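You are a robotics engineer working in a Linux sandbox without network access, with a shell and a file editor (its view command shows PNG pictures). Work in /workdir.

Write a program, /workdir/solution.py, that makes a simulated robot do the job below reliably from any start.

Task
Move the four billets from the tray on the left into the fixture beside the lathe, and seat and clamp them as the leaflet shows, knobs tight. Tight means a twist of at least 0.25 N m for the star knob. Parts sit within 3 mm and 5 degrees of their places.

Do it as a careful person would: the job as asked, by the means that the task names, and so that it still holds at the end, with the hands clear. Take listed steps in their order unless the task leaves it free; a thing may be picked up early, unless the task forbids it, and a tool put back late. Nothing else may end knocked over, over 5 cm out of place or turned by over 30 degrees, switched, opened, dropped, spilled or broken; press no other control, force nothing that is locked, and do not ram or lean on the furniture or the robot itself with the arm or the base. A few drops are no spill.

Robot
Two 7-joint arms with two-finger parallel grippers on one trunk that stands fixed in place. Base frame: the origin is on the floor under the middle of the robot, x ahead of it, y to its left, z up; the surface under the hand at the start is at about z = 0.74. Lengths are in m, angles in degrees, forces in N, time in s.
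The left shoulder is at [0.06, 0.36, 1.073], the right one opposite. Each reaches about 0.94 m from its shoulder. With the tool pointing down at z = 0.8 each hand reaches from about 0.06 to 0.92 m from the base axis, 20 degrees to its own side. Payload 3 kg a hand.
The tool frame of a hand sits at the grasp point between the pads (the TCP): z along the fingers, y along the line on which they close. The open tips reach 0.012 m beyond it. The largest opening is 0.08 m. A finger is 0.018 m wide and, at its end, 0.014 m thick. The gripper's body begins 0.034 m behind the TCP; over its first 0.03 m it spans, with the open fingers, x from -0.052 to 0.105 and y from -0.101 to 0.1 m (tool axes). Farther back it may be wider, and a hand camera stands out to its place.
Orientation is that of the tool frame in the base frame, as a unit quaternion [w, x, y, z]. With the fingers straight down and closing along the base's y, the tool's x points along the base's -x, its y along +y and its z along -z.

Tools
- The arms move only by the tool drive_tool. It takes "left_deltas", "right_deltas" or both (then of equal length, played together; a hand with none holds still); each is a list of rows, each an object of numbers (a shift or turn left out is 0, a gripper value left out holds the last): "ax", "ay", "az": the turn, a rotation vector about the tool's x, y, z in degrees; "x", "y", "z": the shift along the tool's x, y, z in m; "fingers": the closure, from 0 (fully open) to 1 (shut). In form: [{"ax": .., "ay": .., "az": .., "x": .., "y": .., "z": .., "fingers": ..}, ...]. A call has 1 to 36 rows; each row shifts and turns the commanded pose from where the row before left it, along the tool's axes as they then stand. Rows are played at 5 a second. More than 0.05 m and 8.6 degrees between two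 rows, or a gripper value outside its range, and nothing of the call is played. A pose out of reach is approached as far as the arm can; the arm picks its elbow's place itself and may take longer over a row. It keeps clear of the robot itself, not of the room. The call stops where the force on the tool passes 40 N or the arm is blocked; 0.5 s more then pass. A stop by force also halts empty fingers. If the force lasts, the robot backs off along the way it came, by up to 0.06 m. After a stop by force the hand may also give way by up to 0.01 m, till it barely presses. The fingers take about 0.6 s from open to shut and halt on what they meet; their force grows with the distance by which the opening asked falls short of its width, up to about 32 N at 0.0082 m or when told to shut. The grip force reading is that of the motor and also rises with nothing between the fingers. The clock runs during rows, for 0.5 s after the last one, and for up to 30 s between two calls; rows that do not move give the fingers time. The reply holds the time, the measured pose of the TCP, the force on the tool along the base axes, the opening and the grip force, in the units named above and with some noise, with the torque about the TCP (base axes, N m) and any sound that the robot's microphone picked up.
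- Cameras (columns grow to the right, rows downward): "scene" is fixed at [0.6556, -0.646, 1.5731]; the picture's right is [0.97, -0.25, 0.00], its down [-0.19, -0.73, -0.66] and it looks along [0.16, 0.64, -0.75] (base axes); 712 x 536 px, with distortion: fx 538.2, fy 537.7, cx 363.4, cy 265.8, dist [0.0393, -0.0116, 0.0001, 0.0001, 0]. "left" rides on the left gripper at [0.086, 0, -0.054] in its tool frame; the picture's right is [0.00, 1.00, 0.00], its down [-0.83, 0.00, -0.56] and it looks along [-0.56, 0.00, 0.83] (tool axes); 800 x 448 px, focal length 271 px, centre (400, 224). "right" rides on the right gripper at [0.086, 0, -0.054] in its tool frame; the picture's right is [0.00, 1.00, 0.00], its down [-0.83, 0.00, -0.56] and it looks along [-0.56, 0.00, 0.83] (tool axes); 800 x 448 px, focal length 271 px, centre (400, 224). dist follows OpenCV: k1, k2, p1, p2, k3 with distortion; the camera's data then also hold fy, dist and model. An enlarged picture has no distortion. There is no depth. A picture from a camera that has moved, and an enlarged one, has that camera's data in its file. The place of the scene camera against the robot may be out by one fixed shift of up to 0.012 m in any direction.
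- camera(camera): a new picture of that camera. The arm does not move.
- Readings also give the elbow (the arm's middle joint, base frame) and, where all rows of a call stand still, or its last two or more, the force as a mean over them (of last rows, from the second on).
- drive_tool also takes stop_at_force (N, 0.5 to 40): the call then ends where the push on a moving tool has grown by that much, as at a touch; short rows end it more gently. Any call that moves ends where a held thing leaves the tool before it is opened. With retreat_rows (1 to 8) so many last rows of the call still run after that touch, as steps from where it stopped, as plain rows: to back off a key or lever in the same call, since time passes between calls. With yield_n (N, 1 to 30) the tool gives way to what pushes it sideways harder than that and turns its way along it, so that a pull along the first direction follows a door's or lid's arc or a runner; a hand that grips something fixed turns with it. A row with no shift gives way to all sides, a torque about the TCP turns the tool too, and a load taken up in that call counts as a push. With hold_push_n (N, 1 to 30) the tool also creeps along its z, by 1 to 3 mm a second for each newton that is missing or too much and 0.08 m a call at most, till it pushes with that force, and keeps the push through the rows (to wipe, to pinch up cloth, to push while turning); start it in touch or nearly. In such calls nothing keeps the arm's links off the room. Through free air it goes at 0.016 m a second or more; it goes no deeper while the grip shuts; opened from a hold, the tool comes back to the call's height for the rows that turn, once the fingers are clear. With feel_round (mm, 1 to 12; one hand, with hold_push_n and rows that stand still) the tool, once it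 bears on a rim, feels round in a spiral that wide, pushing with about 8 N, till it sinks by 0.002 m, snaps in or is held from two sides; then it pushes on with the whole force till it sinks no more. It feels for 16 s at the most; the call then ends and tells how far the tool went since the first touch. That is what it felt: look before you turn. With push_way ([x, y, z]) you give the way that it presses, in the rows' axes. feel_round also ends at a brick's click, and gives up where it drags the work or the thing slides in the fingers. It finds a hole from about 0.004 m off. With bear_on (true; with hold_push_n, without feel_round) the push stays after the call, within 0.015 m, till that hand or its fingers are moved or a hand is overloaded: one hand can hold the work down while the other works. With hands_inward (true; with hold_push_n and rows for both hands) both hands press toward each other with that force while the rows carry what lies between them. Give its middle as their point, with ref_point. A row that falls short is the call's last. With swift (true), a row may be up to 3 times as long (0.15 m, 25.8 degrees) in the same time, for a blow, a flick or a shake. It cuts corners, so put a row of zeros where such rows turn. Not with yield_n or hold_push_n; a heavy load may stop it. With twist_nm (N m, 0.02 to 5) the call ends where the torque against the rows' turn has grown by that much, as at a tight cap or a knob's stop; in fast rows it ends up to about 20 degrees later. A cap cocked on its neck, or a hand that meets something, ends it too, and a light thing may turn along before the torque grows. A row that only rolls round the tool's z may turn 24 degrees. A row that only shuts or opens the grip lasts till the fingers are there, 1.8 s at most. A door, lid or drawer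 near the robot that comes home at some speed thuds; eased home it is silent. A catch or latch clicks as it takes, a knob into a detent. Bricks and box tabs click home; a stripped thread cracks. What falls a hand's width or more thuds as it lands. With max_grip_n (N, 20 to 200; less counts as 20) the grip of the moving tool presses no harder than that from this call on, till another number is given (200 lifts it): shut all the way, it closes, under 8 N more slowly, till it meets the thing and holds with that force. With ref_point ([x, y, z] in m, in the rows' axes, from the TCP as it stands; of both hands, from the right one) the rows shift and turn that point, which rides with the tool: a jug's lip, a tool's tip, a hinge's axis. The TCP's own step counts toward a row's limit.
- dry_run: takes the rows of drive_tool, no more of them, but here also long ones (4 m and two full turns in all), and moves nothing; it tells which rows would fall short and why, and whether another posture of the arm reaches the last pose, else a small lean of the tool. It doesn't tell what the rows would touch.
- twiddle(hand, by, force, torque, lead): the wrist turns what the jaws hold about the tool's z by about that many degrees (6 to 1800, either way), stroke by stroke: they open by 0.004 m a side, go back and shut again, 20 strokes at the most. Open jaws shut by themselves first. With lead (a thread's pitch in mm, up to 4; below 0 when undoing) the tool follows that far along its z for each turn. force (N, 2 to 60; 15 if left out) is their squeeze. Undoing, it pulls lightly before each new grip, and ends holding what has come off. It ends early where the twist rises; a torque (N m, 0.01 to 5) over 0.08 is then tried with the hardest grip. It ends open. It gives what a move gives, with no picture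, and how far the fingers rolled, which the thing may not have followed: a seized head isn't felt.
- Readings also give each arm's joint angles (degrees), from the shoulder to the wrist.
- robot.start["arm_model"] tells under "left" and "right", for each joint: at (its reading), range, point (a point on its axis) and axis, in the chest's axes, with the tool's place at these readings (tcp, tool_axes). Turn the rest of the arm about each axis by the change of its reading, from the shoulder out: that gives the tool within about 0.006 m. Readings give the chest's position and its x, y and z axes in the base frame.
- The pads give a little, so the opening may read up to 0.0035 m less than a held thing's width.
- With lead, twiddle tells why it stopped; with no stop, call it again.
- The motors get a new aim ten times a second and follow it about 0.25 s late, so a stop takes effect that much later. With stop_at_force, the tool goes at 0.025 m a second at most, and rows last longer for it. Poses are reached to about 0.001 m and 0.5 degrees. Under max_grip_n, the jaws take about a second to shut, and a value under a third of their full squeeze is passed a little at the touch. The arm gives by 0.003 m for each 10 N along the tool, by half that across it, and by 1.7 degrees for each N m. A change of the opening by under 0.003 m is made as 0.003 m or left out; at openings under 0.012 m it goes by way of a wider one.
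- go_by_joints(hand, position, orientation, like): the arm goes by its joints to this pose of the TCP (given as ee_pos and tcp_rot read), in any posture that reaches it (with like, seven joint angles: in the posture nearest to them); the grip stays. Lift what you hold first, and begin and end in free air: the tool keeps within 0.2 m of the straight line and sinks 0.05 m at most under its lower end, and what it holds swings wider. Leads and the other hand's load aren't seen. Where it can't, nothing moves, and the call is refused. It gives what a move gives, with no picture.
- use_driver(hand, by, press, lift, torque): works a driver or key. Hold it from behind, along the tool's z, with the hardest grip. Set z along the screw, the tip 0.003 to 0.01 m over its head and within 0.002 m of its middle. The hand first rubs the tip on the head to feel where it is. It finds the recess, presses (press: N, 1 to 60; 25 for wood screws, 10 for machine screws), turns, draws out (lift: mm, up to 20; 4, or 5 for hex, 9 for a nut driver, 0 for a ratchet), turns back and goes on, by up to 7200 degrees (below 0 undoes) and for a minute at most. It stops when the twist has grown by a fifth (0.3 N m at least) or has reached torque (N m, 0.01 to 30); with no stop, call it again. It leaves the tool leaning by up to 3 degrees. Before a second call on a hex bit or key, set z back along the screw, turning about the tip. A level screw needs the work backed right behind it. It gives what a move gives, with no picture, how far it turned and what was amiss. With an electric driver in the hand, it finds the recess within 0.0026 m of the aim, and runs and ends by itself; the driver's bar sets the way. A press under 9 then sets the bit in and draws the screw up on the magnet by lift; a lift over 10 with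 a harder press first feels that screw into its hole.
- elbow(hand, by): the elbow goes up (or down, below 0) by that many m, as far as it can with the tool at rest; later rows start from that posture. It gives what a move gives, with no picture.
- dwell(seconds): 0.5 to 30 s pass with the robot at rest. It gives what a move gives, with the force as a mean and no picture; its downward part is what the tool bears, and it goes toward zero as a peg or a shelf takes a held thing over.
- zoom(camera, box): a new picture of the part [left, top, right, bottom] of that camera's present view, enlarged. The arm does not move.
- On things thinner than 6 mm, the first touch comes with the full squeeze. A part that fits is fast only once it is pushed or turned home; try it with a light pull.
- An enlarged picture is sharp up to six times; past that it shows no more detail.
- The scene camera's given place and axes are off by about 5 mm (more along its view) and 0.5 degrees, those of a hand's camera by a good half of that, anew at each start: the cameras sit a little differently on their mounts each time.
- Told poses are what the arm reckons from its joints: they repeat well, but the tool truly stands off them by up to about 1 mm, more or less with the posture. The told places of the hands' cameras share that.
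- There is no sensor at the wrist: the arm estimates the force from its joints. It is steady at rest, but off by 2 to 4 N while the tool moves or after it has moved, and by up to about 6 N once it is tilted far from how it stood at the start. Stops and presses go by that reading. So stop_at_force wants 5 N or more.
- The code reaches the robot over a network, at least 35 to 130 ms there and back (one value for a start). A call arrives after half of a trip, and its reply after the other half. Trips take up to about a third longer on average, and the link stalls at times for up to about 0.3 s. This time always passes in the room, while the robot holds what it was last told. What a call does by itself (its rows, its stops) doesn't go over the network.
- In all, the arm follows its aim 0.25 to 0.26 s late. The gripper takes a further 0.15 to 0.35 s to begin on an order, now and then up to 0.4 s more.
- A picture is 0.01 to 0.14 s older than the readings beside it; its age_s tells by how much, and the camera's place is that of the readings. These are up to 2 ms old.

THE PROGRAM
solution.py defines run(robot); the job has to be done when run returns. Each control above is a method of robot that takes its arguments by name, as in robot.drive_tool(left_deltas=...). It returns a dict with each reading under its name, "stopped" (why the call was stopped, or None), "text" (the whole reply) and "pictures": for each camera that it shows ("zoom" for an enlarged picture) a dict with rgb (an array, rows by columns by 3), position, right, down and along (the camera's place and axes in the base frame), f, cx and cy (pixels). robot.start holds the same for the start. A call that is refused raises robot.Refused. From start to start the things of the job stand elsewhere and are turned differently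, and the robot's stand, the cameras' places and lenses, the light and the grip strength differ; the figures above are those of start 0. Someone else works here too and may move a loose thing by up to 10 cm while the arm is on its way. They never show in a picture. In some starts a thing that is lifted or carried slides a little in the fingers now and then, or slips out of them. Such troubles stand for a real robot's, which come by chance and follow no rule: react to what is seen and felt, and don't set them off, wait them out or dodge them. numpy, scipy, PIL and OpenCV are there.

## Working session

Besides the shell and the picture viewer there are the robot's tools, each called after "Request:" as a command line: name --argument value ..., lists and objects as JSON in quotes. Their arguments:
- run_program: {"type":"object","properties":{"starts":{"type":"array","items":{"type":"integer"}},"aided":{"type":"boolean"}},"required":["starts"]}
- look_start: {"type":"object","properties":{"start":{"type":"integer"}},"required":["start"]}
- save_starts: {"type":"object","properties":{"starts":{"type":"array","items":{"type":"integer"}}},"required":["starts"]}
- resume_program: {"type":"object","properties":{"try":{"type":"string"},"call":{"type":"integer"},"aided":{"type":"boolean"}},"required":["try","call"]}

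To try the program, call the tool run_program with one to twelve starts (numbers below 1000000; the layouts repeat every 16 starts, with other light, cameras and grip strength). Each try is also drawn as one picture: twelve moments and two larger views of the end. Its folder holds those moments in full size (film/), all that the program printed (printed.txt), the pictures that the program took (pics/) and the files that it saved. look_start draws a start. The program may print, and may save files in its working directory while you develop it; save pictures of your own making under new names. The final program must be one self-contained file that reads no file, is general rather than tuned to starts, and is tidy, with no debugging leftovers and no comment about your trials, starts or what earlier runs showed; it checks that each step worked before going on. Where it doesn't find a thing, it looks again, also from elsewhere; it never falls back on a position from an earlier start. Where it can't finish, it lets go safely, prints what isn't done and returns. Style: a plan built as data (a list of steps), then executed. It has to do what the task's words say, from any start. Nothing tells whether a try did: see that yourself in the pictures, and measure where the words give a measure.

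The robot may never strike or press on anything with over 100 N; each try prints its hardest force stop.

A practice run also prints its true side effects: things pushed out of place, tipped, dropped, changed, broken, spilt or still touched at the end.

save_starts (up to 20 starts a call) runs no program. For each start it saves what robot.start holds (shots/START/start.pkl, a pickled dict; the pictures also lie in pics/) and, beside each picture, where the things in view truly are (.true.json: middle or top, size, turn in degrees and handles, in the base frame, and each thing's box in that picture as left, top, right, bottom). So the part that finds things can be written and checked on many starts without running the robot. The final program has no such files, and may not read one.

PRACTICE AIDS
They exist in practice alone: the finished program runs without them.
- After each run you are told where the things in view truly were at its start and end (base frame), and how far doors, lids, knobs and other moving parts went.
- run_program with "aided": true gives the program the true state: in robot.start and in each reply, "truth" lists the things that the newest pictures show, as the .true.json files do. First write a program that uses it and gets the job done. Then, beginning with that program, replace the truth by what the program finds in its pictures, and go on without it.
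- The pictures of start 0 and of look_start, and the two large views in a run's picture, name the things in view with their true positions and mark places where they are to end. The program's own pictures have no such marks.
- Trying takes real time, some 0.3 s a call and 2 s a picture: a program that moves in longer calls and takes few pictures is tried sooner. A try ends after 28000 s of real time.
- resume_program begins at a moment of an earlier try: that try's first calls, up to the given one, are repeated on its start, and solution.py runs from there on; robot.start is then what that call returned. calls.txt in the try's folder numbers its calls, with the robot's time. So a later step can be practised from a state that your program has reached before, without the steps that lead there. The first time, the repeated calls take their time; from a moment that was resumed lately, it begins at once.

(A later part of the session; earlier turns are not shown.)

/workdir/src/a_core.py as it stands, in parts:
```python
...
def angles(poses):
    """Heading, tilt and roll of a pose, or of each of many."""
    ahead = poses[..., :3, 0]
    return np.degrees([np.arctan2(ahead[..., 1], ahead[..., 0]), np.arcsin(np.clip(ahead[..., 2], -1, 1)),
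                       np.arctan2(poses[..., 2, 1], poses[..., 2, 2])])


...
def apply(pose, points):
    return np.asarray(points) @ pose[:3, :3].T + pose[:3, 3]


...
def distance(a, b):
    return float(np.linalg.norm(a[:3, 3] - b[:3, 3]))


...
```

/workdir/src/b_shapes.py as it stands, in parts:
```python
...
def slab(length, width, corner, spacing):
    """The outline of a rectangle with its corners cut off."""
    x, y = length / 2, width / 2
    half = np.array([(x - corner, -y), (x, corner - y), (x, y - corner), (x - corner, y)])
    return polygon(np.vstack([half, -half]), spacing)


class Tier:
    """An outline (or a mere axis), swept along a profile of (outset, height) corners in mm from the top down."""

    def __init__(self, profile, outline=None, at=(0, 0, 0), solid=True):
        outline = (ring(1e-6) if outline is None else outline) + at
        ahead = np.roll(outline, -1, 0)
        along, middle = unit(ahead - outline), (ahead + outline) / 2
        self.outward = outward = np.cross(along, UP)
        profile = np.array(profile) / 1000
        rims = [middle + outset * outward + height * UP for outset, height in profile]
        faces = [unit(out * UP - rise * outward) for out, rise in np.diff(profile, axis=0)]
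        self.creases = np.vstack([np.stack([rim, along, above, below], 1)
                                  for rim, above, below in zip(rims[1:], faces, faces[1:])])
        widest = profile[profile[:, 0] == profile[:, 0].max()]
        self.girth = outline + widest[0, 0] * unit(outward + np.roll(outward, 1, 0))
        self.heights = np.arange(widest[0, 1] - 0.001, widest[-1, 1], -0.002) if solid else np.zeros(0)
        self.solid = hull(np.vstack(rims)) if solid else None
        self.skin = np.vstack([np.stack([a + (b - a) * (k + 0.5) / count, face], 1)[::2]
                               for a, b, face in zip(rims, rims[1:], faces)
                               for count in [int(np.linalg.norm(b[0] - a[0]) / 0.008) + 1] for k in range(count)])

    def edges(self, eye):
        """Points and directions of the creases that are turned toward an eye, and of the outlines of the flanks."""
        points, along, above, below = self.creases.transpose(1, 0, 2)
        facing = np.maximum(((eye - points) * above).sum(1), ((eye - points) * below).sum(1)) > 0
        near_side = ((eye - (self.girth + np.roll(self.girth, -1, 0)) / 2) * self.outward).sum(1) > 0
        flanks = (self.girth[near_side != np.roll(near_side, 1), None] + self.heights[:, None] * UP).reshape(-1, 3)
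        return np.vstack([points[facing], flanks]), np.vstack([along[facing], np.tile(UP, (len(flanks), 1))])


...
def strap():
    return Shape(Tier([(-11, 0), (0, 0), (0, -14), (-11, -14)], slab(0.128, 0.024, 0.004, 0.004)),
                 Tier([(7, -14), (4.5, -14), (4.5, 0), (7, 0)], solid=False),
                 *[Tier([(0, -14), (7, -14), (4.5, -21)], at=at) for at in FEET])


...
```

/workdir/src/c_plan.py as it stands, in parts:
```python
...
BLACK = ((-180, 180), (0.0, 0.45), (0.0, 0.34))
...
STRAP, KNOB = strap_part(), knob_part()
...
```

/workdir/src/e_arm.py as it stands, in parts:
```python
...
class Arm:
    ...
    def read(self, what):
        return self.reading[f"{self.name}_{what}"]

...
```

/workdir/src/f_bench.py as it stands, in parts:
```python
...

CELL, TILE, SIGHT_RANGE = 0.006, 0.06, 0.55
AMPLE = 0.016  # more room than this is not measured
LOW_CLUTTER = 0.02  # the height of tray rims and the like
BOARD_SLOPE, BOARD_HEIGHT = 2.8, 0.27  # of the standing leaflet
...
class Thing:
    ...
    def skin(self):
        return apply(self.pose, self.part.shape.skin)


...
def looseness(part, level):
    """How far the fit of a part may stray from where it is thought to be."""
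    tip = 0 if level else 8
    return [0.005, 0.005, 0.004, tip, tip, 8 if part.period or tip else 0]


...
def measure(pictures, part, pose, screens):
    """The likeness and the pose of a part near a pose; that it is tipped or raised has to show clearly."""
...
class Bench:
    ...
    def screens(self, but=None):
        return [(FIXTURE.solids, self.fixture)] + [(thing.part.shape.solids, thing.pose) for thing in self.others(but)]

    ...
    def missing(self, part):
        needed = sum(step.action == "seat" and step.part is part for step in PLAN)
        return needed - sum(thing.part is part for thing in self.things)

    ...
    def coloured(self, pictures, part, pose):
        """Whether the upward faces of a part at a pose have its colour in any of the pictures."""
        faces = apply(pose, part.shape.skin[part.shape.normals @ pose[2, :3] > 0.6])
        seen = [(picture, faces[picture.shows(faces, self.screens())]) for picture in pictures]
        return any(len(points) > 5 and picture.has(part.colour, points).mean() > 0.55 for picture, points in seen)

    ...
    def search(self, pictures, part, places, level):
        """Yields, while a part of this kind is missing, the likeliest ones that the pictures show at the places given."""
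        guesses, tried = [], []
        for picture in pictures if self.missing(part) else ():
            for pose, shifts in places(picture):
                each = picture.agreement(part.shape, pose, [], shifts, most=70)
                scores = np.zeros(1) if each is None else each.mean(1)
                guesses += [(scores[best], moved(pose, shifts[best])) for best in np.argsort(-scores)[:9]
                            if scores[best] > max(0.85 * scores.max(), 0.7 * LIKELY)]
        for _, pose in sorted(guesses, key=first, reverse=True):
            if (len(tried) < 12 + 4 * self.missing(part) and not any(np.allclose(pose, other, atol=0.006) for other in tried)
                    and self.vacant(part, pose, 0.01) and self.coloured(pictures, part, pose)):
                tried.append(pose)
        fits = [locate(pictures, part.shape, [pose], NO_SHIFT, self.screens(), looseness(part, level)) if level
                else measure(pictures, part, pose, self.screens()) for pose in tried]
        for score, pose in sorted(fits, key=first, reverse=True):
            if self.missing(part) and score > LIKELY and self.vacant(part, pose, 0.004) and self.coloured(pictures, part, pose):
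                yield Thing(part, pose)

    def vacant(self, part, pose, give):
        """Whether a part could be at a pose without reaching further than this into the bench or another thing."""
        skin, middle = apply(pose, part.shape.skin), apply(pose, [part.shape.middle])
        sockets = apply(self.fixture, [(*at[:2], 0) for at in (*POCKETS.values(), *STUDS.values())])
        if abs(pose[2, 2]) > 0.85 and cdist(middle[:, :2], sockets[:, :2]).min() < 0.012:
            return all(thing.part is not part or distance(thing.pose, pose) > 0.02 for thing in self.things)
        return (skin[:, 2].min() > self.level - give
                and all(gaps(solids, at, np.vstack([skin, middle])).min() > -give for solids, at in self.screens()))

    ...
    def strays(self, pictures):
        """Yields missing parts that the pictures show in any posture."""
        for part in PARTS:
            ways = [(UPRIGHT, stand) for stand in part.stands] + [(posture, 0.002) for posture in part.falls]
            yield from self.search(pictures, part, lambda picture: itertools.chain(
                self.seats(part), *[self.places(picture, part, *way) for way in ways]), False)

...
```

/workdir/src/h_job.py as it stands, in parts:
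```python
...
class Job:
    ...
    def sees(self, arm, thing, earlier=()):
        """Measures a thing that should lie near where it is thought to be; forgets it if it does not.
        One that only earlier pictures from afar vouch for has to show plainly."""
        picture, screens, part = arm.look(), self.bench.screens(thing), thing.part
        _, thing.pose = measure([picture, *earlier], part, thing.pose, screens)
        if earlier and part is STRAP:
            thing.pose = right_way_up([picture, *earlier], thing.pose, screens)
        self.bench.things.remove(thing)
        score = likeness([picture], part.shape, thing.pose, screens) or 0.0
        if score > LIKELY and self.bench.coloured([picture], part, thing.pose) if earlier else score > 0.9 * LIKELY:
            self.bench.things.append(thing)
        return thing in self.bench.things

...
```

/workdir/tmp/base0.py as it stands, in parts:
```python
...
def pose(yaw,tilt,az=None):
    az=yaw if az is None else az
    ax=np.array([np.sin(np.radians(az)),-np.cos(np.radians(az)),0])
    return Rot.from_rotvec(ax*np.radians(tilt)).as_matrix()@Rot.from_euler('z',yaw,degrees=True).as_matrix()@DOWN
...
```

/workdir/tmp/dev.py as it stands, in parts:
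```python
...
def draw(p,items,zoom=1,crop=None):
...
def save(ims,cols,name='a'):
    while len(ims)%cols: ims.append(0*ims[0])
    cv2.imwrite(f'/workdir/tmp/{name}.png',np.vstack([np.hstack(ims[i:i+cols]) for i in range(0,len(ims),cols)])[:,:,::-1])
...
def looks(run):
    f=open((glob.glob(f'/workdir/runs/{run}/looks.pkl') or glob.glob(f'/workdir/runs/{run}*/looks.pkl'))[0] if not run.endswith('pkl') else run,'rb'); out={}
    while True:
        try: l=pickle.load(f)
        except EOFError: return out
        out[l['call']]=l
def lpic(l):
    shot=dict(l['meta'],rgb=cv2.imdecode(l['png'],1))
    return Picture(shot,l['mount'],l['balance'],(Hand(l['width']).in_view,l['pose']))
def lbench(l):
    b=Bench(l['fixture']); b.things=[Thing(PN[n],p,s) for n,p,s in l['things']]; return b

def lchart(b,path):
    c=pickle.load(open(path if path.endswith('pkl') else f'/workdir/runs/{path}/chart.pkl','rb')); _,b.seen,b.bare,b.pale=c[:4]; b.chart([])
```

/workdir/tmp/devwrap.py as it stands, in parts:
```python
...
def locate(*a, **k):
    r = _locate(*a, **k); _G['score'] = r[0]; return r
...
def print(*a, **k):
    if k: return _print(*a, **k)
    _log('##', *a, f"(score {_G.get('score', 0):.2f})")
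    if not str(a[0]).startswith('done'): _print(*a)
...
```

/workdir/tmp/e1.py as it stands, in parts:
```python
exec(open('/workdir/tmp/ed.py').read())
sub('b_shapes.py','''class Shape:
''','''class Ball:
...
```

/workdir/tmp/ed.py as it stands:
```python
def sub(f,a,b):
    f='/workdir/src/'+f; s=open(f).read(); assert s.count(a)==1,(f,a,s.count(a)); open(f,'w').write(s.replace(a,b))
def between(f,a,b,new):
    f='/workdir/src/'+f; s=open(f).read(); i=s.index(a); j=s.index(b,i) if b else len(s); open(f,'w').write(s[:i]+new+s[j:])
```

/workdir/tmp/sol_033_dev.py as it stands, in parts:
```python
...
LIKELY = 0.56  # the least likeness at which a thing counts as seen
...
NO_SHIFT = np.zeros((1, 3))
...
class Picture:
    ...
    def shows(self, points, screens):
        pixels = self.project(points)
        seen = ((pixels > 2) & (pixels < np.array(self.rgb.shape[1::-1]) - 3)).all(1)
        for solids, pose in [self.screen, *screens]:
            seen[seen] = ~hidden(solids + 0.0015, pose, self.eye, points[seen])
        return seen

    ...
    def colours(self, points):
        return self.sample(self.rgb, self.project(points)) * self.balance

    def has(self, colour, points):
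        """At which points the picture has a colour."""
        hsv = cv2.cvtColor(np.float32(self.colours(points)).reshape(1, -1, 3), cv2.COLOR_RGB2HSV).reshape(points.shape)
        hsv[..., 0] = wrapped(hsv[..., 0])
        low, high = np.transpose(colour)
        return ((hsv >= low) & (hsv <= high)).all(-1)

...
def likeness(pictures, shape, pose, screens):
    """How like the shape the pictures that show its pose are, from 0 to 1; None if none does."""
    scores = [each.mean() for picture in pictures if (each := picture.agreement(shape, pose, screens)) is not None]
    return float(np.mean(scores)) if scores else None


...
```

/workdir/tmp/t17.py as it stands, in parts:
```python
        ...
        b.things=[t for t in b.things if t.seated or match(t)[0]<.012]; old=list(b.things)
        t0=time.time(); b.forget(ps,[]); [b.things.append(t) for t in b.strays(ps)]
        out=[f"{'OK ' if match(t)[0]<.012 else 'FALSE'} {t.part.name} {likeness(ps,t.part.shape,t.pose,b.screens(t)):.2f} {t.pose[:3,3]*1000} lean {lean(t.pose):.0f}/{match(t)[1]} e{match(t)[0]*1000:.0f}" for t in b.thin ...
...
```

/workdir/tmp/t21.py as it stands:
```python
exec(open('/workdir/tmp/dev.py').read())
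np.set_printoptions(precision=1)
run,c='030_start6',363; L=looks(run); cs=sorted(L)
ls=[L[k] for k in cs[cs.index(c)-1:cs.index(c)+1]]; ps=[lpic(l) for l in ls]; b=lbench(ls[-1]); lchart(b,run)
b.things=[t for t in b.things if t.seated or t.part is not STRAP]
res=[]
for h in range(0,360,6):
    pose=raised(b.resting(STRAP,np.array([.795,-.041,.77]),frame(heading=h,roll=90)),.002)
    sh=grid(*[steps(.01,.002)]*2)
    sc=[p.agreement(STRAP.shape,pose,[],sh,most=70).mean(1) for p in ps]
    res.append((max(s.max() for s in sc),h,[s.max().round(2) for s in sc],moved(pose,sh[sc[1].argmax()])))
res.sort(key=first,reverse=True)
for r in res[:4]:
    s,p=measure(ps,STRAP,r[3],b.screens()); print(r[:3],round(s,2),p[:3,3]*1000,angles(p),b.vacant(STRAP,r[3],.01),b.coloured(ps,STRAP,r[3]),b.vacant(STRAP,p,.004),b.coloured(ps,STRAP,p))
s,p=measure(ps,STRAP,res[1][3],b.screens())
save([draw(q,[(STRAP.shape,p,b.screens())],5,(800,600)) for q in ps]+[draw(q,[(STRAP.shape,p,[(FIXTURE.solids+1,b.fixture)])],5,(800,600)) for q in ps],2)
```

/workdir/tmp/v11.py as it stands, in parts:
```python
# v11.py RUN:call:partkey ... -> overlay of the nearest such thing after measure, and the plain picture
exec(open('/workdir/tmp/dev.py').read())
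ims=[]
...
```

View /workdir/tmp/a.png

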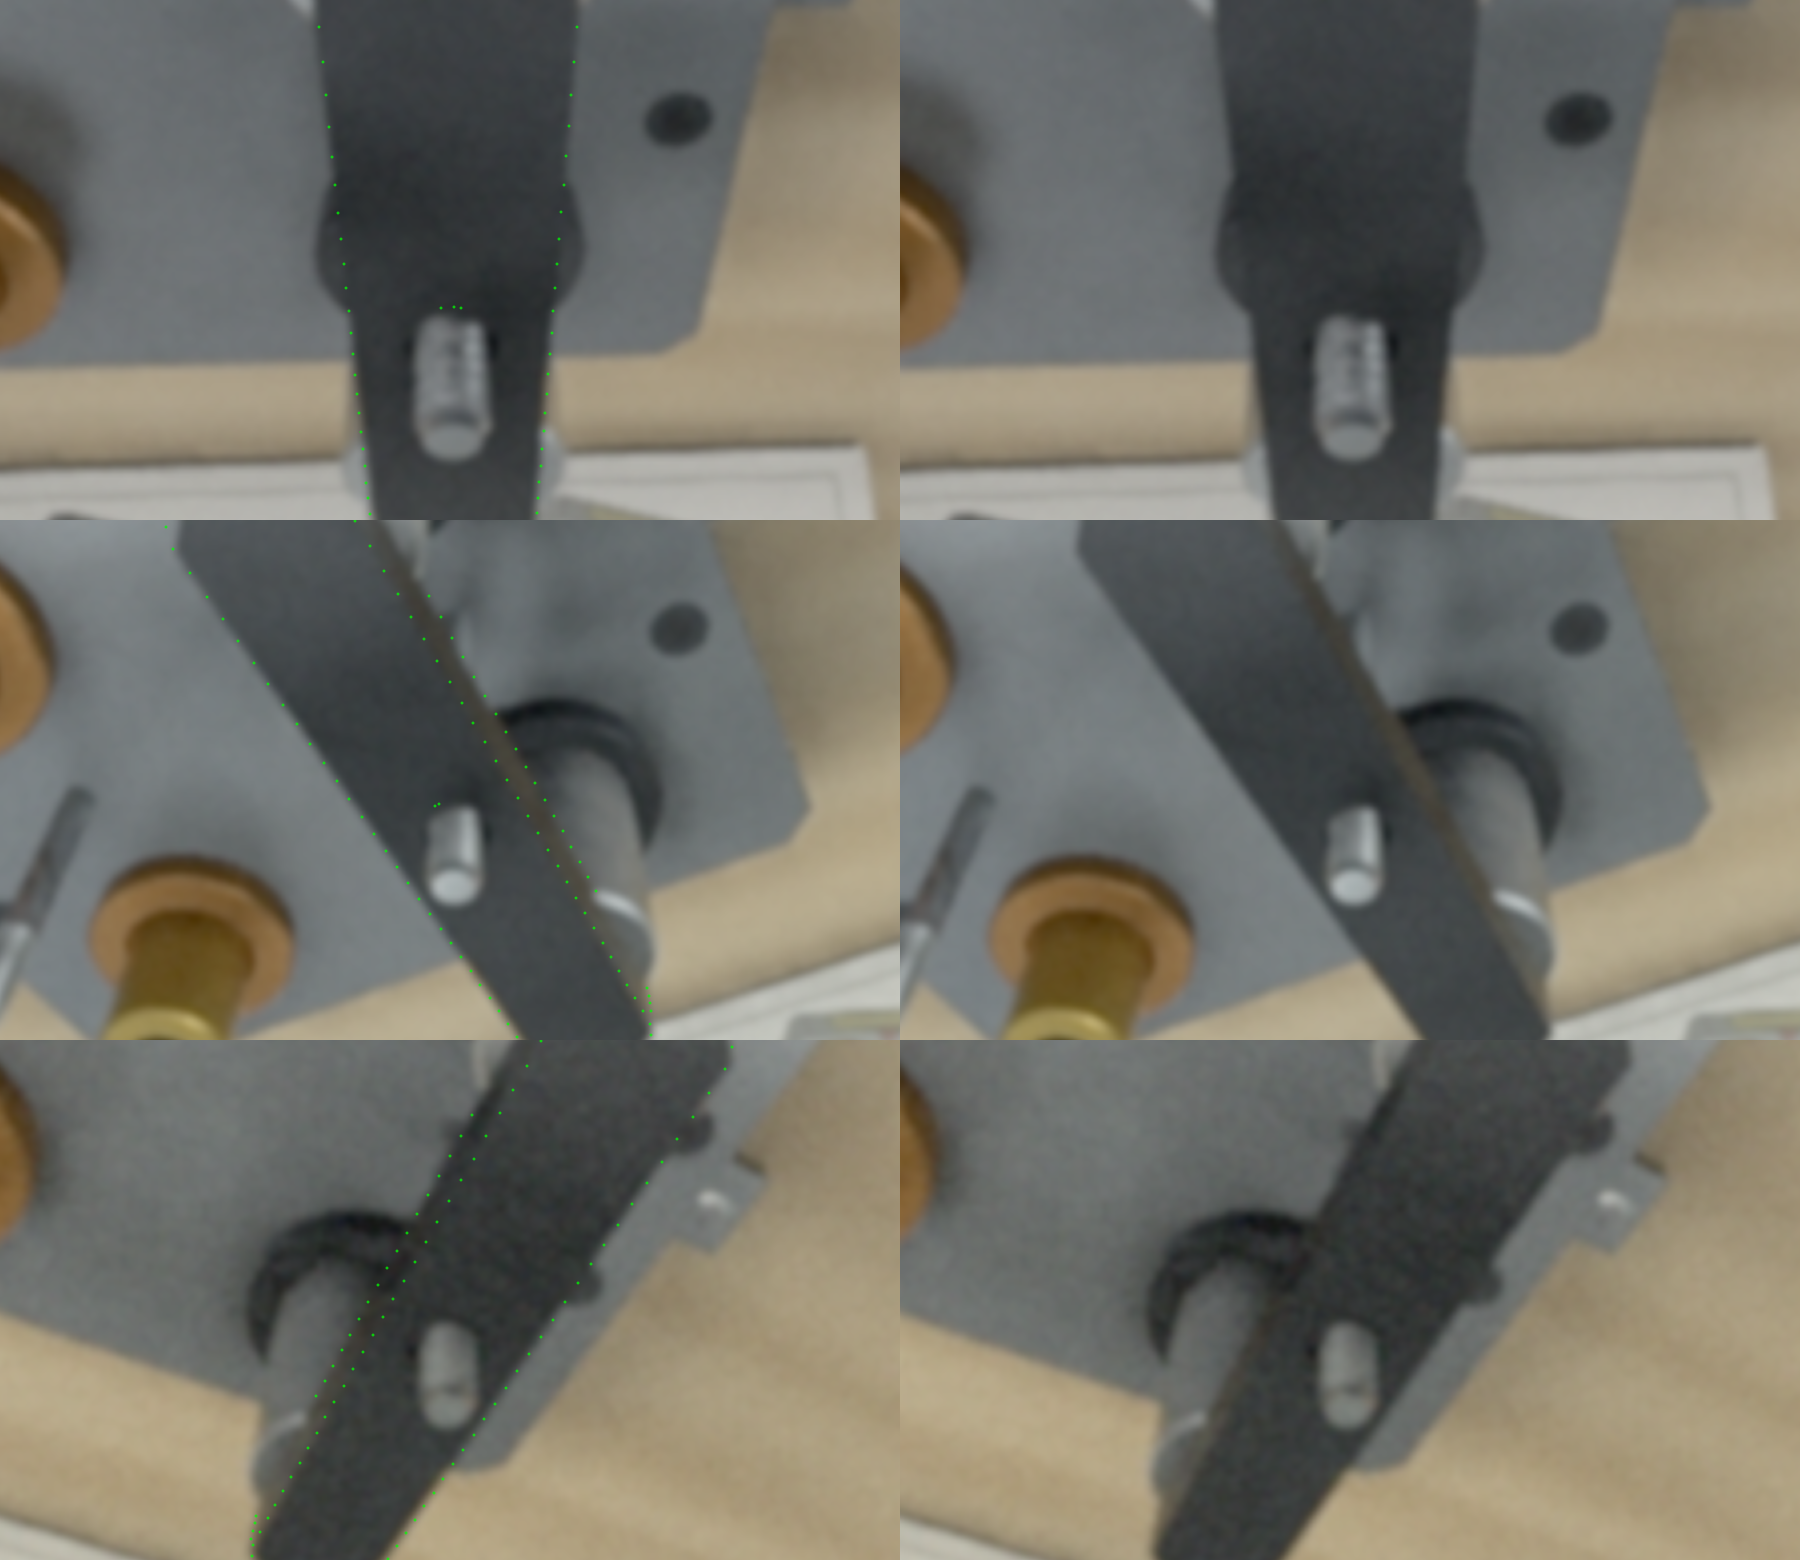

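```bash
cd /workdir && python - <<'EOF'
exec(open('/workdir/tmp/ed.py').read())
sub('b_shapes.py','''    """An outline (or a mere axis), swept along a profile of (outset, height) corners in mm from the top down."""

    def __init__(self, profile, outline=None, at=(0, 0, 0), solid=True):
''','''    """An outline (or a mere axis), swept along a profile of (outset, height) corners in mm from the top down.
    The faces of a dull one can't be told apart, so only its silhouette shows."""

    def __init__(self, profile, outline=None, at=(0, 0, 0), solid=True, dull=False):
        self.shows = np.not_equal if dull else np.logical_or
''')
sub('b_shapes.py','''facing = np.maximum(((eye - points) * above).sum(1), ((eye - points) * below).sum(1)) > 0''','''facing = self.shows(((eye - points) * above).sum(1) > 0, ((eye - points) * below).sum(1) > 0)''')
sub('b_shapes.py','''slab(0.128, 0.024, 0.004, 0.004)),''','''slab(0.128, 0.024, 0.004, 0.004), dull=True),''')
EOF
(timeout 280 python tmp/t13.py > /tmp/t13_new.txt 2>&1 &) ; timeout 500 python tmp/t14.py > /tmp/t14_new.txt 2>&1; sleep 5; tail -12 /tmp/t13_new.txt; tail -14 /tmp/t14_new.txt; python tmp/t21.py
```

```text
start70 193 short brass billet 0.75 err [1.1 1.  0.8] prior [0.3 1.1 1.8] turn [-0.3  0.3  0. ] lean 179.7 true 0 handtilt 0
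start72 295 strap clamp 0.81 err [ 1.6 -0.1  2. ] prior [0.9 0.5 1.6] turn [-0.1  0.4 -0.1] lean 0.4 true 0 handtilt 24
start74 164 bronze seat bush 0.42 err [ 0.7  1.6 -2.6] prior [ 1.5  3.  -5.6] turn [-1.3 14.9  0.1] lean 14.9 true 19 handtilt 0
start78 308 strap clamp 0.84 err [0.7 0.9 2.4] prior [0.7 0.5 2.4] turn [ 0.1  0.5 -0. ] lean 0.2 true 0 handtilt 22
start79 187 bronze seat bush 0.67 err [ 4.3  0.  -0.9] prior [ 2.3 -0.1 -0. ] turn [-0.1  3.  -0.1] lean 3.0 true 27 handtilt -38
start79 219 bronze seat bush 0.88 err [-1.   0.  -0.9] prior [ 1.   0.4 -2.3] turn [  0.3 -12.    0.6] lean 12.0 true 15 handtilt -50
star knob 14 rms [0.8 0.7 0.8] prior rms [0.5 0.9 0.7]
bronze seat bush 19 rms [1.3 0.7 0.9] prior rms [1.  0.8 1.7]
black seat bush 19 rms [1.6 0.6 0.7] prior rms [1.2 0.4 0.7]
short brass billet 21 rms [0.8 0.7 0.9] prior rms [0.8 0.6 0.9]
long aluminium billet 14 rms [0.8 0.7 0.9] prior rms [0.8 0.6 1. ]
strap clamp 15 rms [0.8 0.5 1.8] prior rms [1.1 0.5 2.2]
start66 441 strap clamp True plain 0.86 [ 0.5 -0.6 -1. ] 1 free 0.81 [-2.1  0.9  3.5] 7 true 0 seat -0.07
start74 131 bronze seat bush False plain 0.52 [-0.   8.6 -8.7] 0 free 0.82 [-0.4  0.6 -0.1] 19 true 19 
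start74 154 bronze seat bush False plain 0.50 [-3.4  3.5 -6. ] 0 free 0.76 [-0.3  0.8  0. ] 19 true 19 
start74 157 bronze seat bush False plain 0.48 [-1.7  2.2 -4.6] 0 free 0.76 [-0.2  0.7 -0.4] 19 true 19 
206 [-1.2  0.1  1.1 24.2] 88.75782370567322
star knob seat min -2.0 wrong median [-46.1  -4.   -5.1 -11.2] max [-1.7 -0.8 -1.6  1.2]
bronze seat bush seat min -1.0 wrong median [-17.5  -2.1  -3.2  -7.4] max [-0.5  0.2 -0.5  0. ]
black seat bush seat min -3.0 wrong median [-25.2  -7.4  -3.8  -8.6] max [ 0.8  0.9 -0.2 -0.8]
short brass billet seat min -2.0 wrong median [-44.2  -1.6  -2.3  -1.4] max [-15.8   0.5   0.6   0.9]
long aluminium billet seat min -2.0 wrong median [-33.8  -5.2  -5.3  -1.5] max [-12.7  -2.5  -2.4   0.1]
strap clamp seat min -7.0 wrong median [ -8.9 -16.2  -2.3  -1.2] max [-2.1 -9.9  0.8  1.8]
(np.float32(0.6348933), 354, [np.float32(0.57), np.float32(0.63)]) 0.64 [796.8 -47.2 780.7] [-3.7 -0.2 86.5] True True True True
(np.float32(0.5758799), 174, [np.float32(0.54), np.float32(0.58)]) 0.52 [797.8 -33.  779.6] [176.1  -0.2  92.3] True True True True
(np.float32(0.571949), 0, [np.float32(0.49), np.float32(0.57)]) 0.64 [796.8 -47.  780.5] [-3.8 -0.1 87.3] True True True True
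(np.float32(0.5381742), 180, [np.float32(0.5), np.float32(0.54)]) 0.62 [797.5 -32.1 783.4] [178.   -0.9  65.7] True True True True
```

```bash
cd /workdir && python - <<'EOF'
exec(open('/workdir/tmp/ed.py').read())
sub('b_shapes.py','''(4.5, -21)], at=at) for''','''(4.5, -21)], at=at, dull=True) for''')
EOF
sed -i 's/t0=time.time(); b.forget(ps,\[\]); \[b.things.append(t) for t in b.strays(ps)\]/t0=time.time(); b.forget(ps,[]); [b.things.append(t) for t in b.strays(ps)]\n        for t in b.things:\n            if t not in old and t.part is STRAP: t.pose=right_way_up(ps,t.pose,b.screens(t))/' tmp/t17.py
(timeout 560 python tmp/t17.py 036_start12 030_start6:363 > /tmp/a1.txt 2>&1 &); timeout 560 python tmp/t17.py 033_start96 033_start97 033_start101 030_start15 > /tmp/a2.txt 2>&1; cat /tmp/a1.txt /tmp/a2.txt | cut -c1-260
```

```text
036_start12 4 39s OK  strap clamp 0.73 [ 822. -274.  750.] lean 89/90 e3
036_start12 69 49s OK  strap clamp 0.75 [ 758. -230.  745.] lean 157/180 e4
036_start12 152 38s OK  strap clamp 0.86 [ 784. -268.  759.] lean 0/0 e1
036_start12 193 48s OK  strap clamp 0.89 [ 733. -239.  759.] lean 0/0 e1
036_start12 231 40s OK  strap clamp 0.70 [ 736. -174.  753.] lean 87/90 e1
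036_start12 240 40s OK  strap clamp 0.68 [ 736. -173.  751.] lean 88/90 e2
036_start12 246 46s OK  strap clamp 0.68 [ 736. -172.  751.] lean 90/90 e2
036_start12 252 37s OK  strap clamp 0.69 [ 737. -172.  750.] lean 89/90 e4
036_start12 258 40s OK  strap clamp 0.67 [ 737. -172.  751.] lean 89/90 e3
036_start12 264 37s OK  strap clamp 0.71 [ 736. -173.  752.] lean 88/90 e2
036_start12 270 37s OK  strap clamp 0.67 [ 737. -172.  750.] lean 90/90 e3
036_start12 276 45s OK  strap clamp 0.66 [ 736. -172.  751.] lean 89/90 e2
036_start12 282 35s OK  strap clamp 0.70 [ 737. -172.  749.] lean 90/90 e4
033_start96 94 91s FALSE star knob 0.81 [ 631. -231.  765.] lean 0/0 e9000 FALSE star knob 0.81 [ 768. -219.  764.] lean 0/0 e9000 FALSE bronze seat bush 0.91 [ 613. -101.  767.] lean 0/0 e9000 FALSE strap clamp 0.82 [ 845. -371.  761.] lean 0/0 e9000 FALSE st
033_start96 215 76s FALSE star knob 0.84 [ 631. -231.  767.] lean 0/0 e9000 FALSE star knob 0.78 [ 765. -218.  767.] lean 0/0 e9000 FALSE short brass billet 0.86 [611. -96. 802.] lean 0/0 e9000 FALSE strap clamp 0.82 [714. 338. 760.] lean 44/0 e9000 FALSE stra
033_start96 489 25s FALSE star knob 0.72 [ 656. -243.  763.] lean 53/0 e9000
033_start96 493 26s FALSE star knob 0.80 [ 656. -243.  764.] lean 53/0 e9000
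033_start97 93 90s FALSE star knob 0.74 [ 677. -257.  765.] lean 0/0 e9000 FALSE bronze seat bush 0.87 [715. 137. 769.] lean 0/0 e9000 FALSE bronze seat bush 0.76 [894.  96. 766.] lean 0/0 e9000 FALSE short brass billet 0.91 [668. 331. 806.] lean 0/0 e9000 FAL
033_start101 41 87s FALSE bronze seat bush 0.84 [709. 124. 767.] lean 0/0 e9000 FALSE bronze seat bush 0.81 [898. 148. 766.] lean 0/0 e9000 FALSE black seat bush 0.88 [641. 157. 767.] lean 0/0 e9000 FALSE black seat bush 0.81 [806. 145. 765.] lean 0/0 e9000 FA
033_start101 328 24s FALSE star knob 0.83 [ 655. -226.  766.] lean 0/0 e9000 FALSE star knob 0.79 [ 792. -415.  762.] lean 0/0 e9000
030_start15 71 21s OK  black seat bush 0.85 [852. 174. 765.] lean 0/0 e4
030_start15 87 26s OK  black seat bush 0.81 [808. 175. 739.] lean 180/180 e2
030_start15 336 33s OK  strap clamp 0.75 [ 777. -296.  768.] lean 0/0 e1
030_start15 352 37s OK  strap clamp 0.76 [ 777. -297.  769.] lean 0/0 e1
```

```bash
cd /workdir && cat > tmp/t22.py <<'EOF'
exec(open('/workdir/tmp/dev.py').read())
np.set_printoptions(precision=2)
run,c='033_start96',215; L=looks(run); cs=sorted(L)
ls=[L[k] for k in cs[cs.index(c)-1:cs.index(c)+1]]; ps=[lpic(l) for l in ls]; b=lbench(ls[-1]); lchart(b,run)
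b.things=[t for t in b.things if t.seated or t.part is not STRAP]
out=[]
for t in b.strays(ps):
    b.things.append(t); print(t.part.name,t.pose[:3,3]*1000,angles(t.pose),[likeness([p],t.part.shape,t.pose,b.screens(t)) for p in ps]); out.append(t)
    faces = apply(t.pose, t.part.shape.skin[t.part.shape.normals @ t.pose[2, :3] > 0.6])
    for p in ps: print(np.median(p.colours(faces),0),p.has(BLACK,faces).mean())
save([draw(q,[(t.part.shape,t.pose,b.screens(t)) for t in out],2) for q in ps],1)
EOF
python tmp/t22.py
```

```text
short brass billet [610.61 -96.12 802.36] [0. 0. 0.] [0.8622194528579712, 0.8586047291755676]
[0.42 0.35 0.15] 0.0
[0.44 0.37 0.15] 0.0
strap clamp [714.47 337.63 759.95] [104.27   1.33  44.2 ] [0.8208666443824768, None]
[0.11 0.16 0.16] 0.5136986301369864
[0.24 0.27 0.29] 0.6575342465753424
strap clamp [ 850.45 -374.71  760.36] [13.83  0.    0.  ] [0.8402868509292603, 0.7905908823013306]
[0.17 0.17 0.16] 0.9655172413793104
[0.11 0.13 0.13] 0.8362068965517241
```

View /workdir/tmp/a.png

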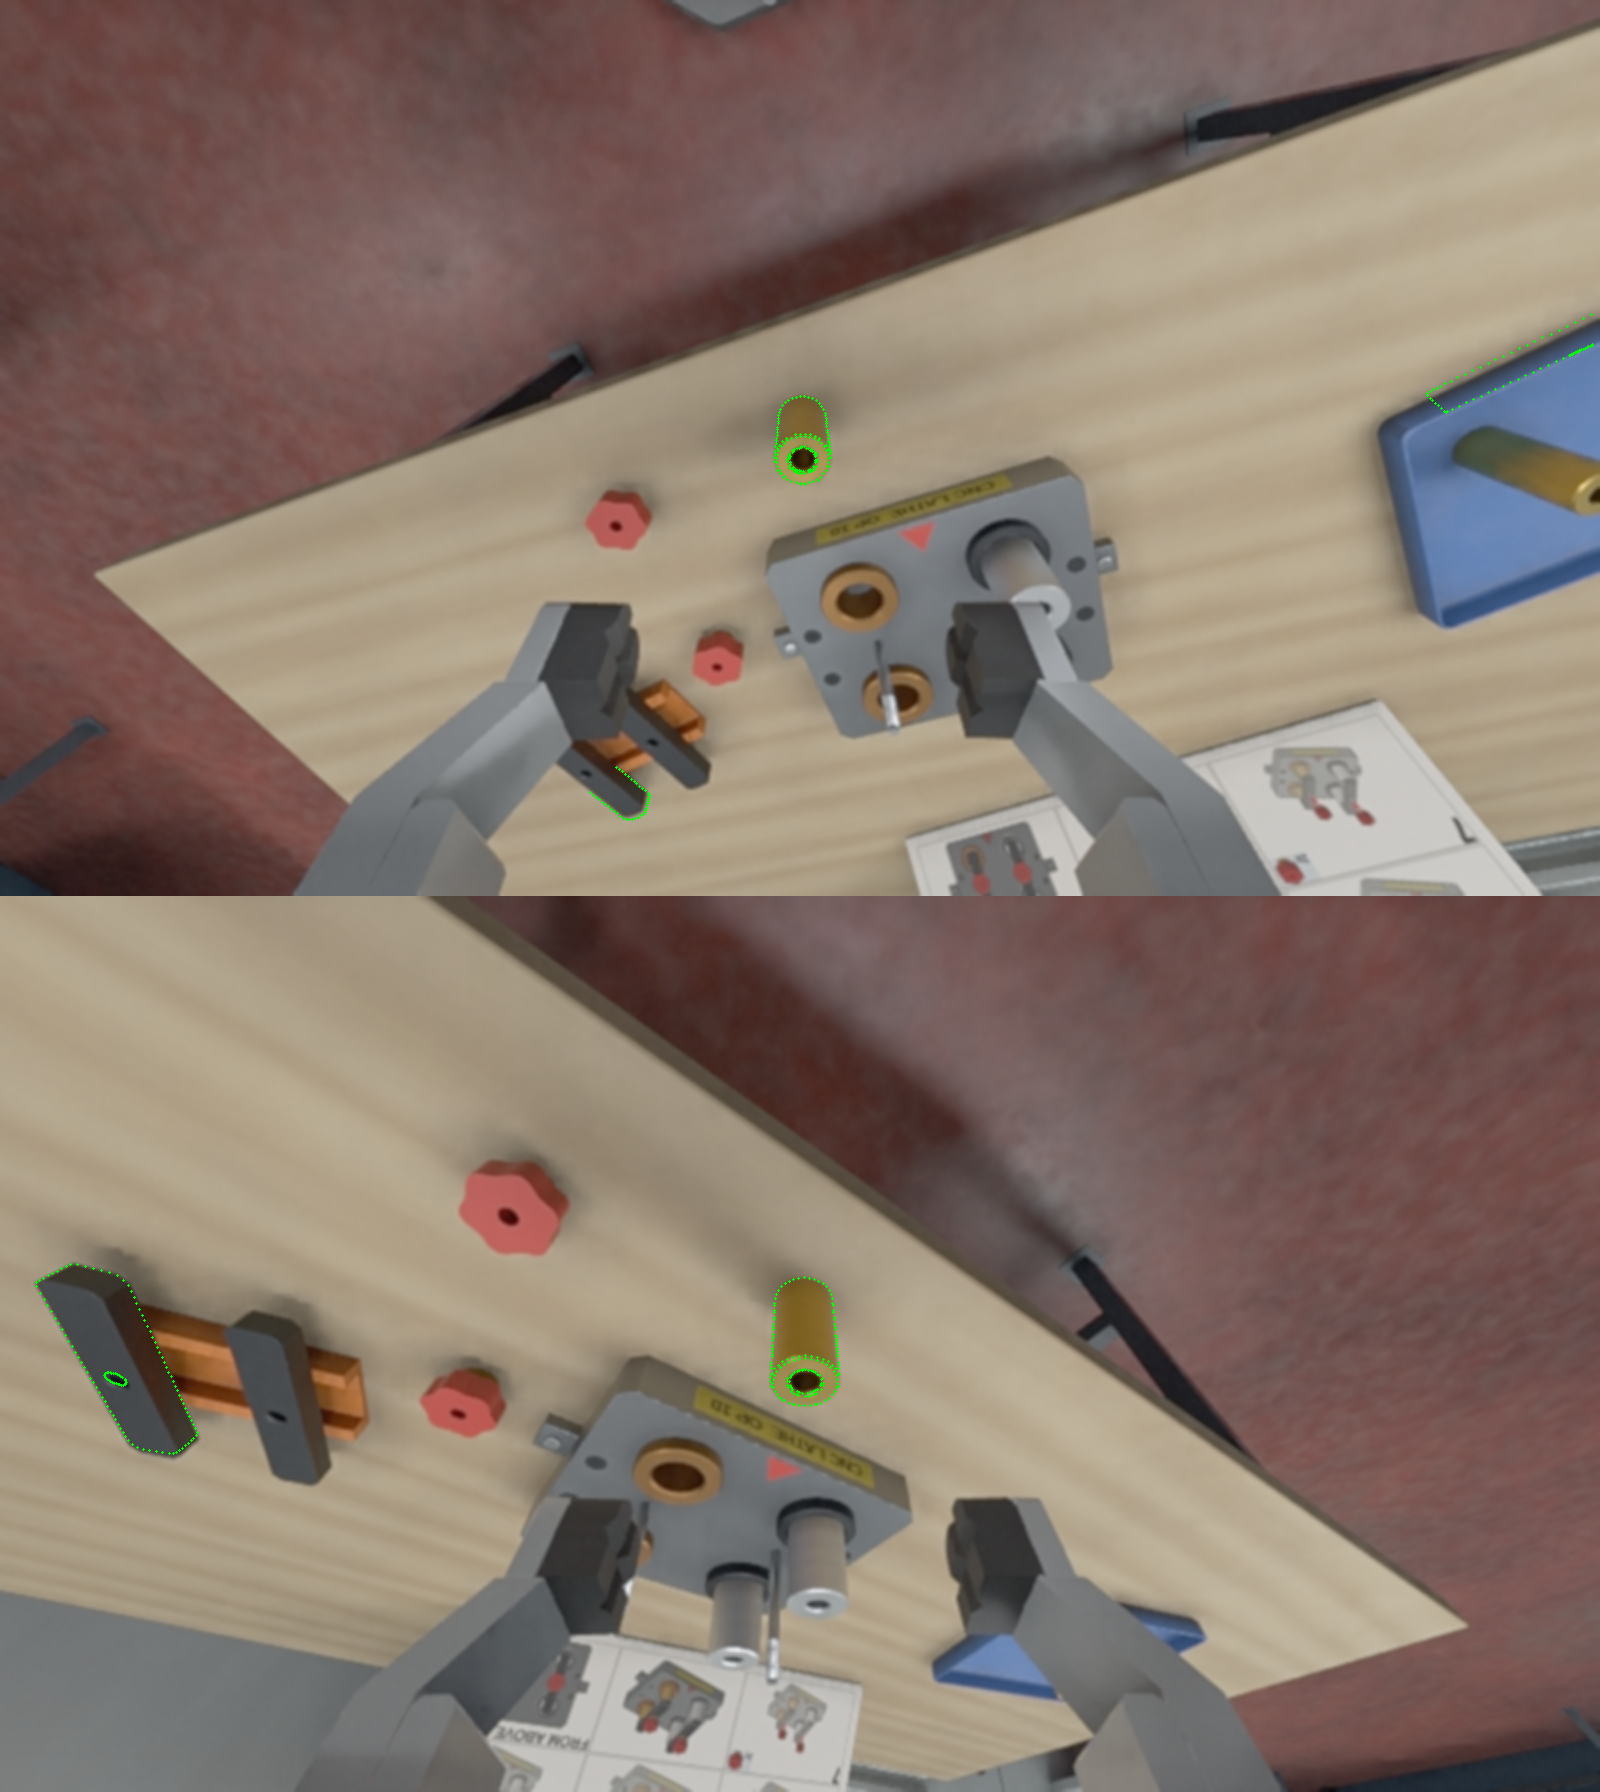

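```bash
cd /workdir && python - <<'EOF'
exec(open('/workdir/tmp/ed.py').read())
between('f_bench.py','''        for _, pose in sorted(guesses, key=first, reverse=True):''','    def vacant(','''        for _, pose in sorted(guesses, key=first, reverse=True):
            rivals = [other for other in tried if distance(other, pose) < 0.035]
            if (len(tried) < TRIES and len(rivals) < TRIES / 4 and not any(np.allclose(pose, other, atol=0.006) for other in rivals)
                    and self.plausible(pictures, part, pose, 0.01, 0.6 * LIKELY)):
                tried.append(pose)
        fits = [locate(pictures, part.shape, [pose], NO_SHIFT, self.screens(), looseness(part, level)) if level
                else measure(pictures, part, pose, self.screens()) for pose in tried]
        for _, pose in sorted(fits, key=first, reverse=True):
            if self.missing(part) and self.plausible(pictures, part, pose, 0.004, LIKELY):
                yield Thing(part, pose)

    def plausible(self, pictures, part, pose, give, least):
        return (self.vacant(part, pose, give) and self.coloured(pictures, part, pose)
                and (likeness(pictures, part.shape, pose, self.screens()) or 0) > least)

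''')
sub('f_bench.py','CELL, TILE, SIGHT_RANGE = 0.006, 0.06, 0.55\n','CELL, TILE, SIGHT_RANGE = 0.006, 0.06, 0.55\nTRIES = 24  # guesses that are fitted in the search for a part\n')
sub('h_job.py','''        score = likeness([picture], part.shape, thing.pose, screens) or 0.0
        if score > LIKELY and self.bench.coloured([picture], part, thing.pose) if earlier else score > 0.9 * LIKELY:
''','''        score = likeness([picture], part.shape, thing.pose, screens) or 0.0
        if self.bench.plausible([picture], part, thing.pose, 0.004, LIKELY) if earlier else score > 0.9 * LIKELY:
''')
EOF
cat tmp/t8.py; (timeout 560 python tmp/t17.py 036_start12:4:69:231 030_start6:363 030_start3:75 030_start1:222 > /tmp/a1.txt 2>&1 &); python tmp/t22.py;  timeout 400 python tmp/t8.py 2>&1 | tail -30; cat /tmp/a1.txt
```

```text
exec(open('/workdir/tmp/dev.py').read())
starts=[int(a) for a in sys.argv[1:]] or [32,33,35,38,41,44]
for s in starts:
    st,LOG=pickle.load(open(f'/workdir/runs/019_start{s}/log.pkl','rb'))
    job=Job(Fake(st))
    q={h:[l for l in LOG if l['hand']==h] for h in('left','right')}
    def view(arm,target,v):
        l=q[arm.name].pop(0)
        return pic(l,arm.mount,arm.balance)
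    job.view=view
    job.look_round=lambda spots:None
    for a in job.arms: a.set_fingers=lambda o:None
    t=time.time()
    job.prepare()
    print(s,'prepare',round(time.time()-t,1),'missing',[(p.name,job.bench.missing(p)) for p in PARTS if job.bench.missing(p)], job.arms[0].balance*255, job.arms[1].balance*255)
    T={}
    for l in LOG:
        for tt in l['truth']:
            if tt['name'] in PN: T[(tt['name'],tuple(np.round(tt['centre'],3)))]=tt
    errs=[]
    for th in job.bench.things:
        c=min([tpose(tt) for tt in T.values() if tt['name']==th.part.name],key=lambda p:distance(p,th.pose))
        errs.append(round(distance(c,th.pose)*1000,1))
    print('  errs',errs)
    b=job.bench
    im=np.zeros((*b.seen.shape,3),np.uint8); im[b.seen]=(90,90,90); im[b.bare]=(160,140,100); im[b.pale&~b.bare]=(255,255,255)
    def ij(p): return np.round((p[:,:2]-b.cells[0,0,:2])/CELL).astype(int)
    im2=im.copy()
    i=ij(b.clutter); im2[i[:,0],i[:,1]]=(255,0,0)
    if len(b.boards): i=ij(b.boards); im2[i[:,0],i[:,1]]=np.c_[0*b.boards[:,2],0*b.boards[:,2],100+np.clip((b.boards[:,2]-.74)/.27,0,1)*155]
    for th in b.things: i=ij(th.skin); im2[i[:,0],i[:,1]]=(0,255,0)
    sp=b.free_spots(job.arms,None); print('  spots',np.array(sp)[:,:2].round(3).tolist())
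    i=ij(np.array(sp)); im2[i[:,0],i[:,1]]=(255,255,0)
    out=np.hstack([im[::-1,::-1],im2[::-1,::-1]])
    cv2.imwrite(f'/workdir/tmp/chart{s}.png',cv2.resize(out,None,fx=3,fy=3,interpolation=cv2.INTER_NEAREST)[:,:,::-1])
    pickle.dump((b.cells,b.seen,b.bare,b.pale,b.clutter,b.boards),open(f'/workdir/tmp/chart{s}.pkl','wb'))
cv2.imwrite('/workdir/tmp/a.png',np.vstack([cv2.imread(f'/workdir/tmp/chart{s}.png') for s in starts]))
short brass billet [610.61 -96.12 802.36] [0. 0. 0.] [0.8622194528579712, 0.8586047291755676]
[0.42 0.35 0.15] 0.0
[0.44 0.37 0.15] 0.0
strap clamp [714.47 337.63 759.95] [104.27   1.33  44.2 ] [0.8208666443824768, None]
[0.11 0.16 0.16] 0.5136986301369864
[0.24 0.27 0.29] 0.6575342465753424
strap clamp [ 840.39 -368.37  767.35] [13.32  0.    0.  ] [None, 0.8020056486129761]
[0.21 0.21 0.19] 0.9568965517241379
[0.12 0.13 0.13] 0.8620689655172413
32 prepare 21.9 missing [] [1.09 1.12 1.21] [1.17 1.16 1.17]
  errs [2.0, 2.0, 3.3, 1.1, 2.2, 1.2, 6.8, 0.7, 1.1, 0.5, 3.4, 3.6]
  spots [[0.612, -0.099], [0.612, -0.015], [0.594, 0.123], [0.612, 0.201]]
33 prepare 23.2 missing [] [1.09 1.15 1.18] [1.01 1.04 1.05]
  errs [0.8, 1.8, 2.9, 2.5, 1.6, 2.2, 2.7, 2.1, 2.7, 2.4, 3.3, 2.6]
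  spots [[0.612, -0.097], [0.612, -0.013], [0.63, 0.065], [0.612, -0.181]]
35 prepare 25.6 missing [] [0.96 0.96 0.96] [0.93 0.88 0.87]
  errs [0.9, 1.1, 0.7, 1.1, 1.2, 1.4, 2.3, 2.9, 1.8, 0.9, 1.6, 5.3]
  spots [[0.612, -0.098], [0.588, 0.1], [0.648, -0.026], [0.666, 0.082]]
38 prepare 24.1 missing [] [1.06 1.13 1.24] [1.06 1.15 1.27]
  errs [1.6, 1.6, 1.1, 1.3, 0.9, 0.8, 1.7, 2.5, 2.5, 0.7, 4.4, 4.1]
  spots [[0.612, -0.099], [0.612, -0.015], [0.63, 0.063], [0.594, -0.177]]
41 prepare 25.3 missing [] [0.98 0.94 0.92] [0.95 0.94 0.92]
  errs [2.2, 1.6, 1.6, 2.0, 2.1, 2.0, 1.7, 4.6, 2.7, 2.4, 3.4, 3.9]
  spots [[0.613, -0.051], [0.613, 0.033], [0.613, 0.213], [0.589, -0.189]]
44 prepare 23.7 missing [] [1.01 1.01 1.04] [1.02 1.08 1.16]
  errs [2.1, 1.1, 0.7, 1.6, 1.1, 1.4, 1.6, 1.0, 2.1, 0.2, 2.1, 2.2]
  spots [[0.612, -0.087], [0.612, -0.003], [0.63, 0.075], [0.612, -0.261]]
036_start12 4 42s OK  strap clamp 0.73 [ 822. -274.  750.] lean 89/90 e3
036_start12 69 54s FALSE strap clamp 0.84 [780. 204. 758.] lean 21/0 e216
036_start12 231 43s OK  strap clamp 0.70 [ 736. -174.  753.] lean 87/90 e1
030_start6 363 38s OK  strap clamp 0.51 [798. -33. 780.] lean 93/90 e3
```

```bash
cd /workdir && cat /tmp/a1.txt; cat > tmp/t23.py <<'EOF'
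exec(open('/workdir/tmp/dev.py').read())
np.set_printoptions(precision=2)
run,c='036_start12',69; L=looks(run); cs=sorted(L)
ls=[L[k] for k in cs[cs.index(c)-1:cs.index(c)+1]]; ps=[lpic(l) for l in ls]; b=lbench(ls[-1]); lchart(b,run)
b.things=[t for t in b.things if t.seated or t.part is not STRAP]
t=next(b.strays(ps)); print(t.pose[:3,3],angles(t.pose))
ims=[draw(q,[(t.part.shape,t.pose,b.screens(t))],1) for q in ps]
for c,l in looks('030_start12').items():
    p=lpic(l)
    if np.linalg.norm(p.eye-t.pose[:3,3])<.3 and p.shows(t.pose[None,:3,3],[]).all():
        s,pose=measure([p]+ps,STRAP,t.pose,b.screens())
        print(c,round(np.linalg.norm(p.eye-t.pose[:3,3]),2),likeness([p],STRAP.shape,pose,b.screens()),b.coloured([p],STRAP,pose))
        if len(ims)<6: ims.append(draw(p,[(STRAP.shape,pose,b.screens())],1))
save(ims,2)
EOF
python tmp/t23.py
```

```text
036_start12 4 42s OK  strap clamp 0.73 [ 822. -274.  750.] lean 89/90 e3
036_start12 69 54s FALSE strap clamp 0.84 [780. 204. 758.] lean 21/0 e216
036_start12 231 43s OK  strap clamp 0.70 [ 736. -174.  753.] lean 87/90 e1
030_start6 363 38s OK  strap clamp 0.51 [798. -33. 780.] lean 93/90 e3
030_start3 75 25s OK  black seat bush 0.70 [852. 105. 768.] lean 74/77 e2
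[0.78 0.2  0.76] [ 10.33  -3.81 -21.12]
35 0.23 0.1861809492111206 False
58 0.14 0.08535179495811462 True
81 0.22 0.5911292433738708 False
127 0.26 0.1451238989830017 False
152 0.21 0.3166228234767914 False
229 0.22 0.20592452585697174 False
279 0.27 0.6971638798713684 False
295 0.28 0.3815731108188629 False
```

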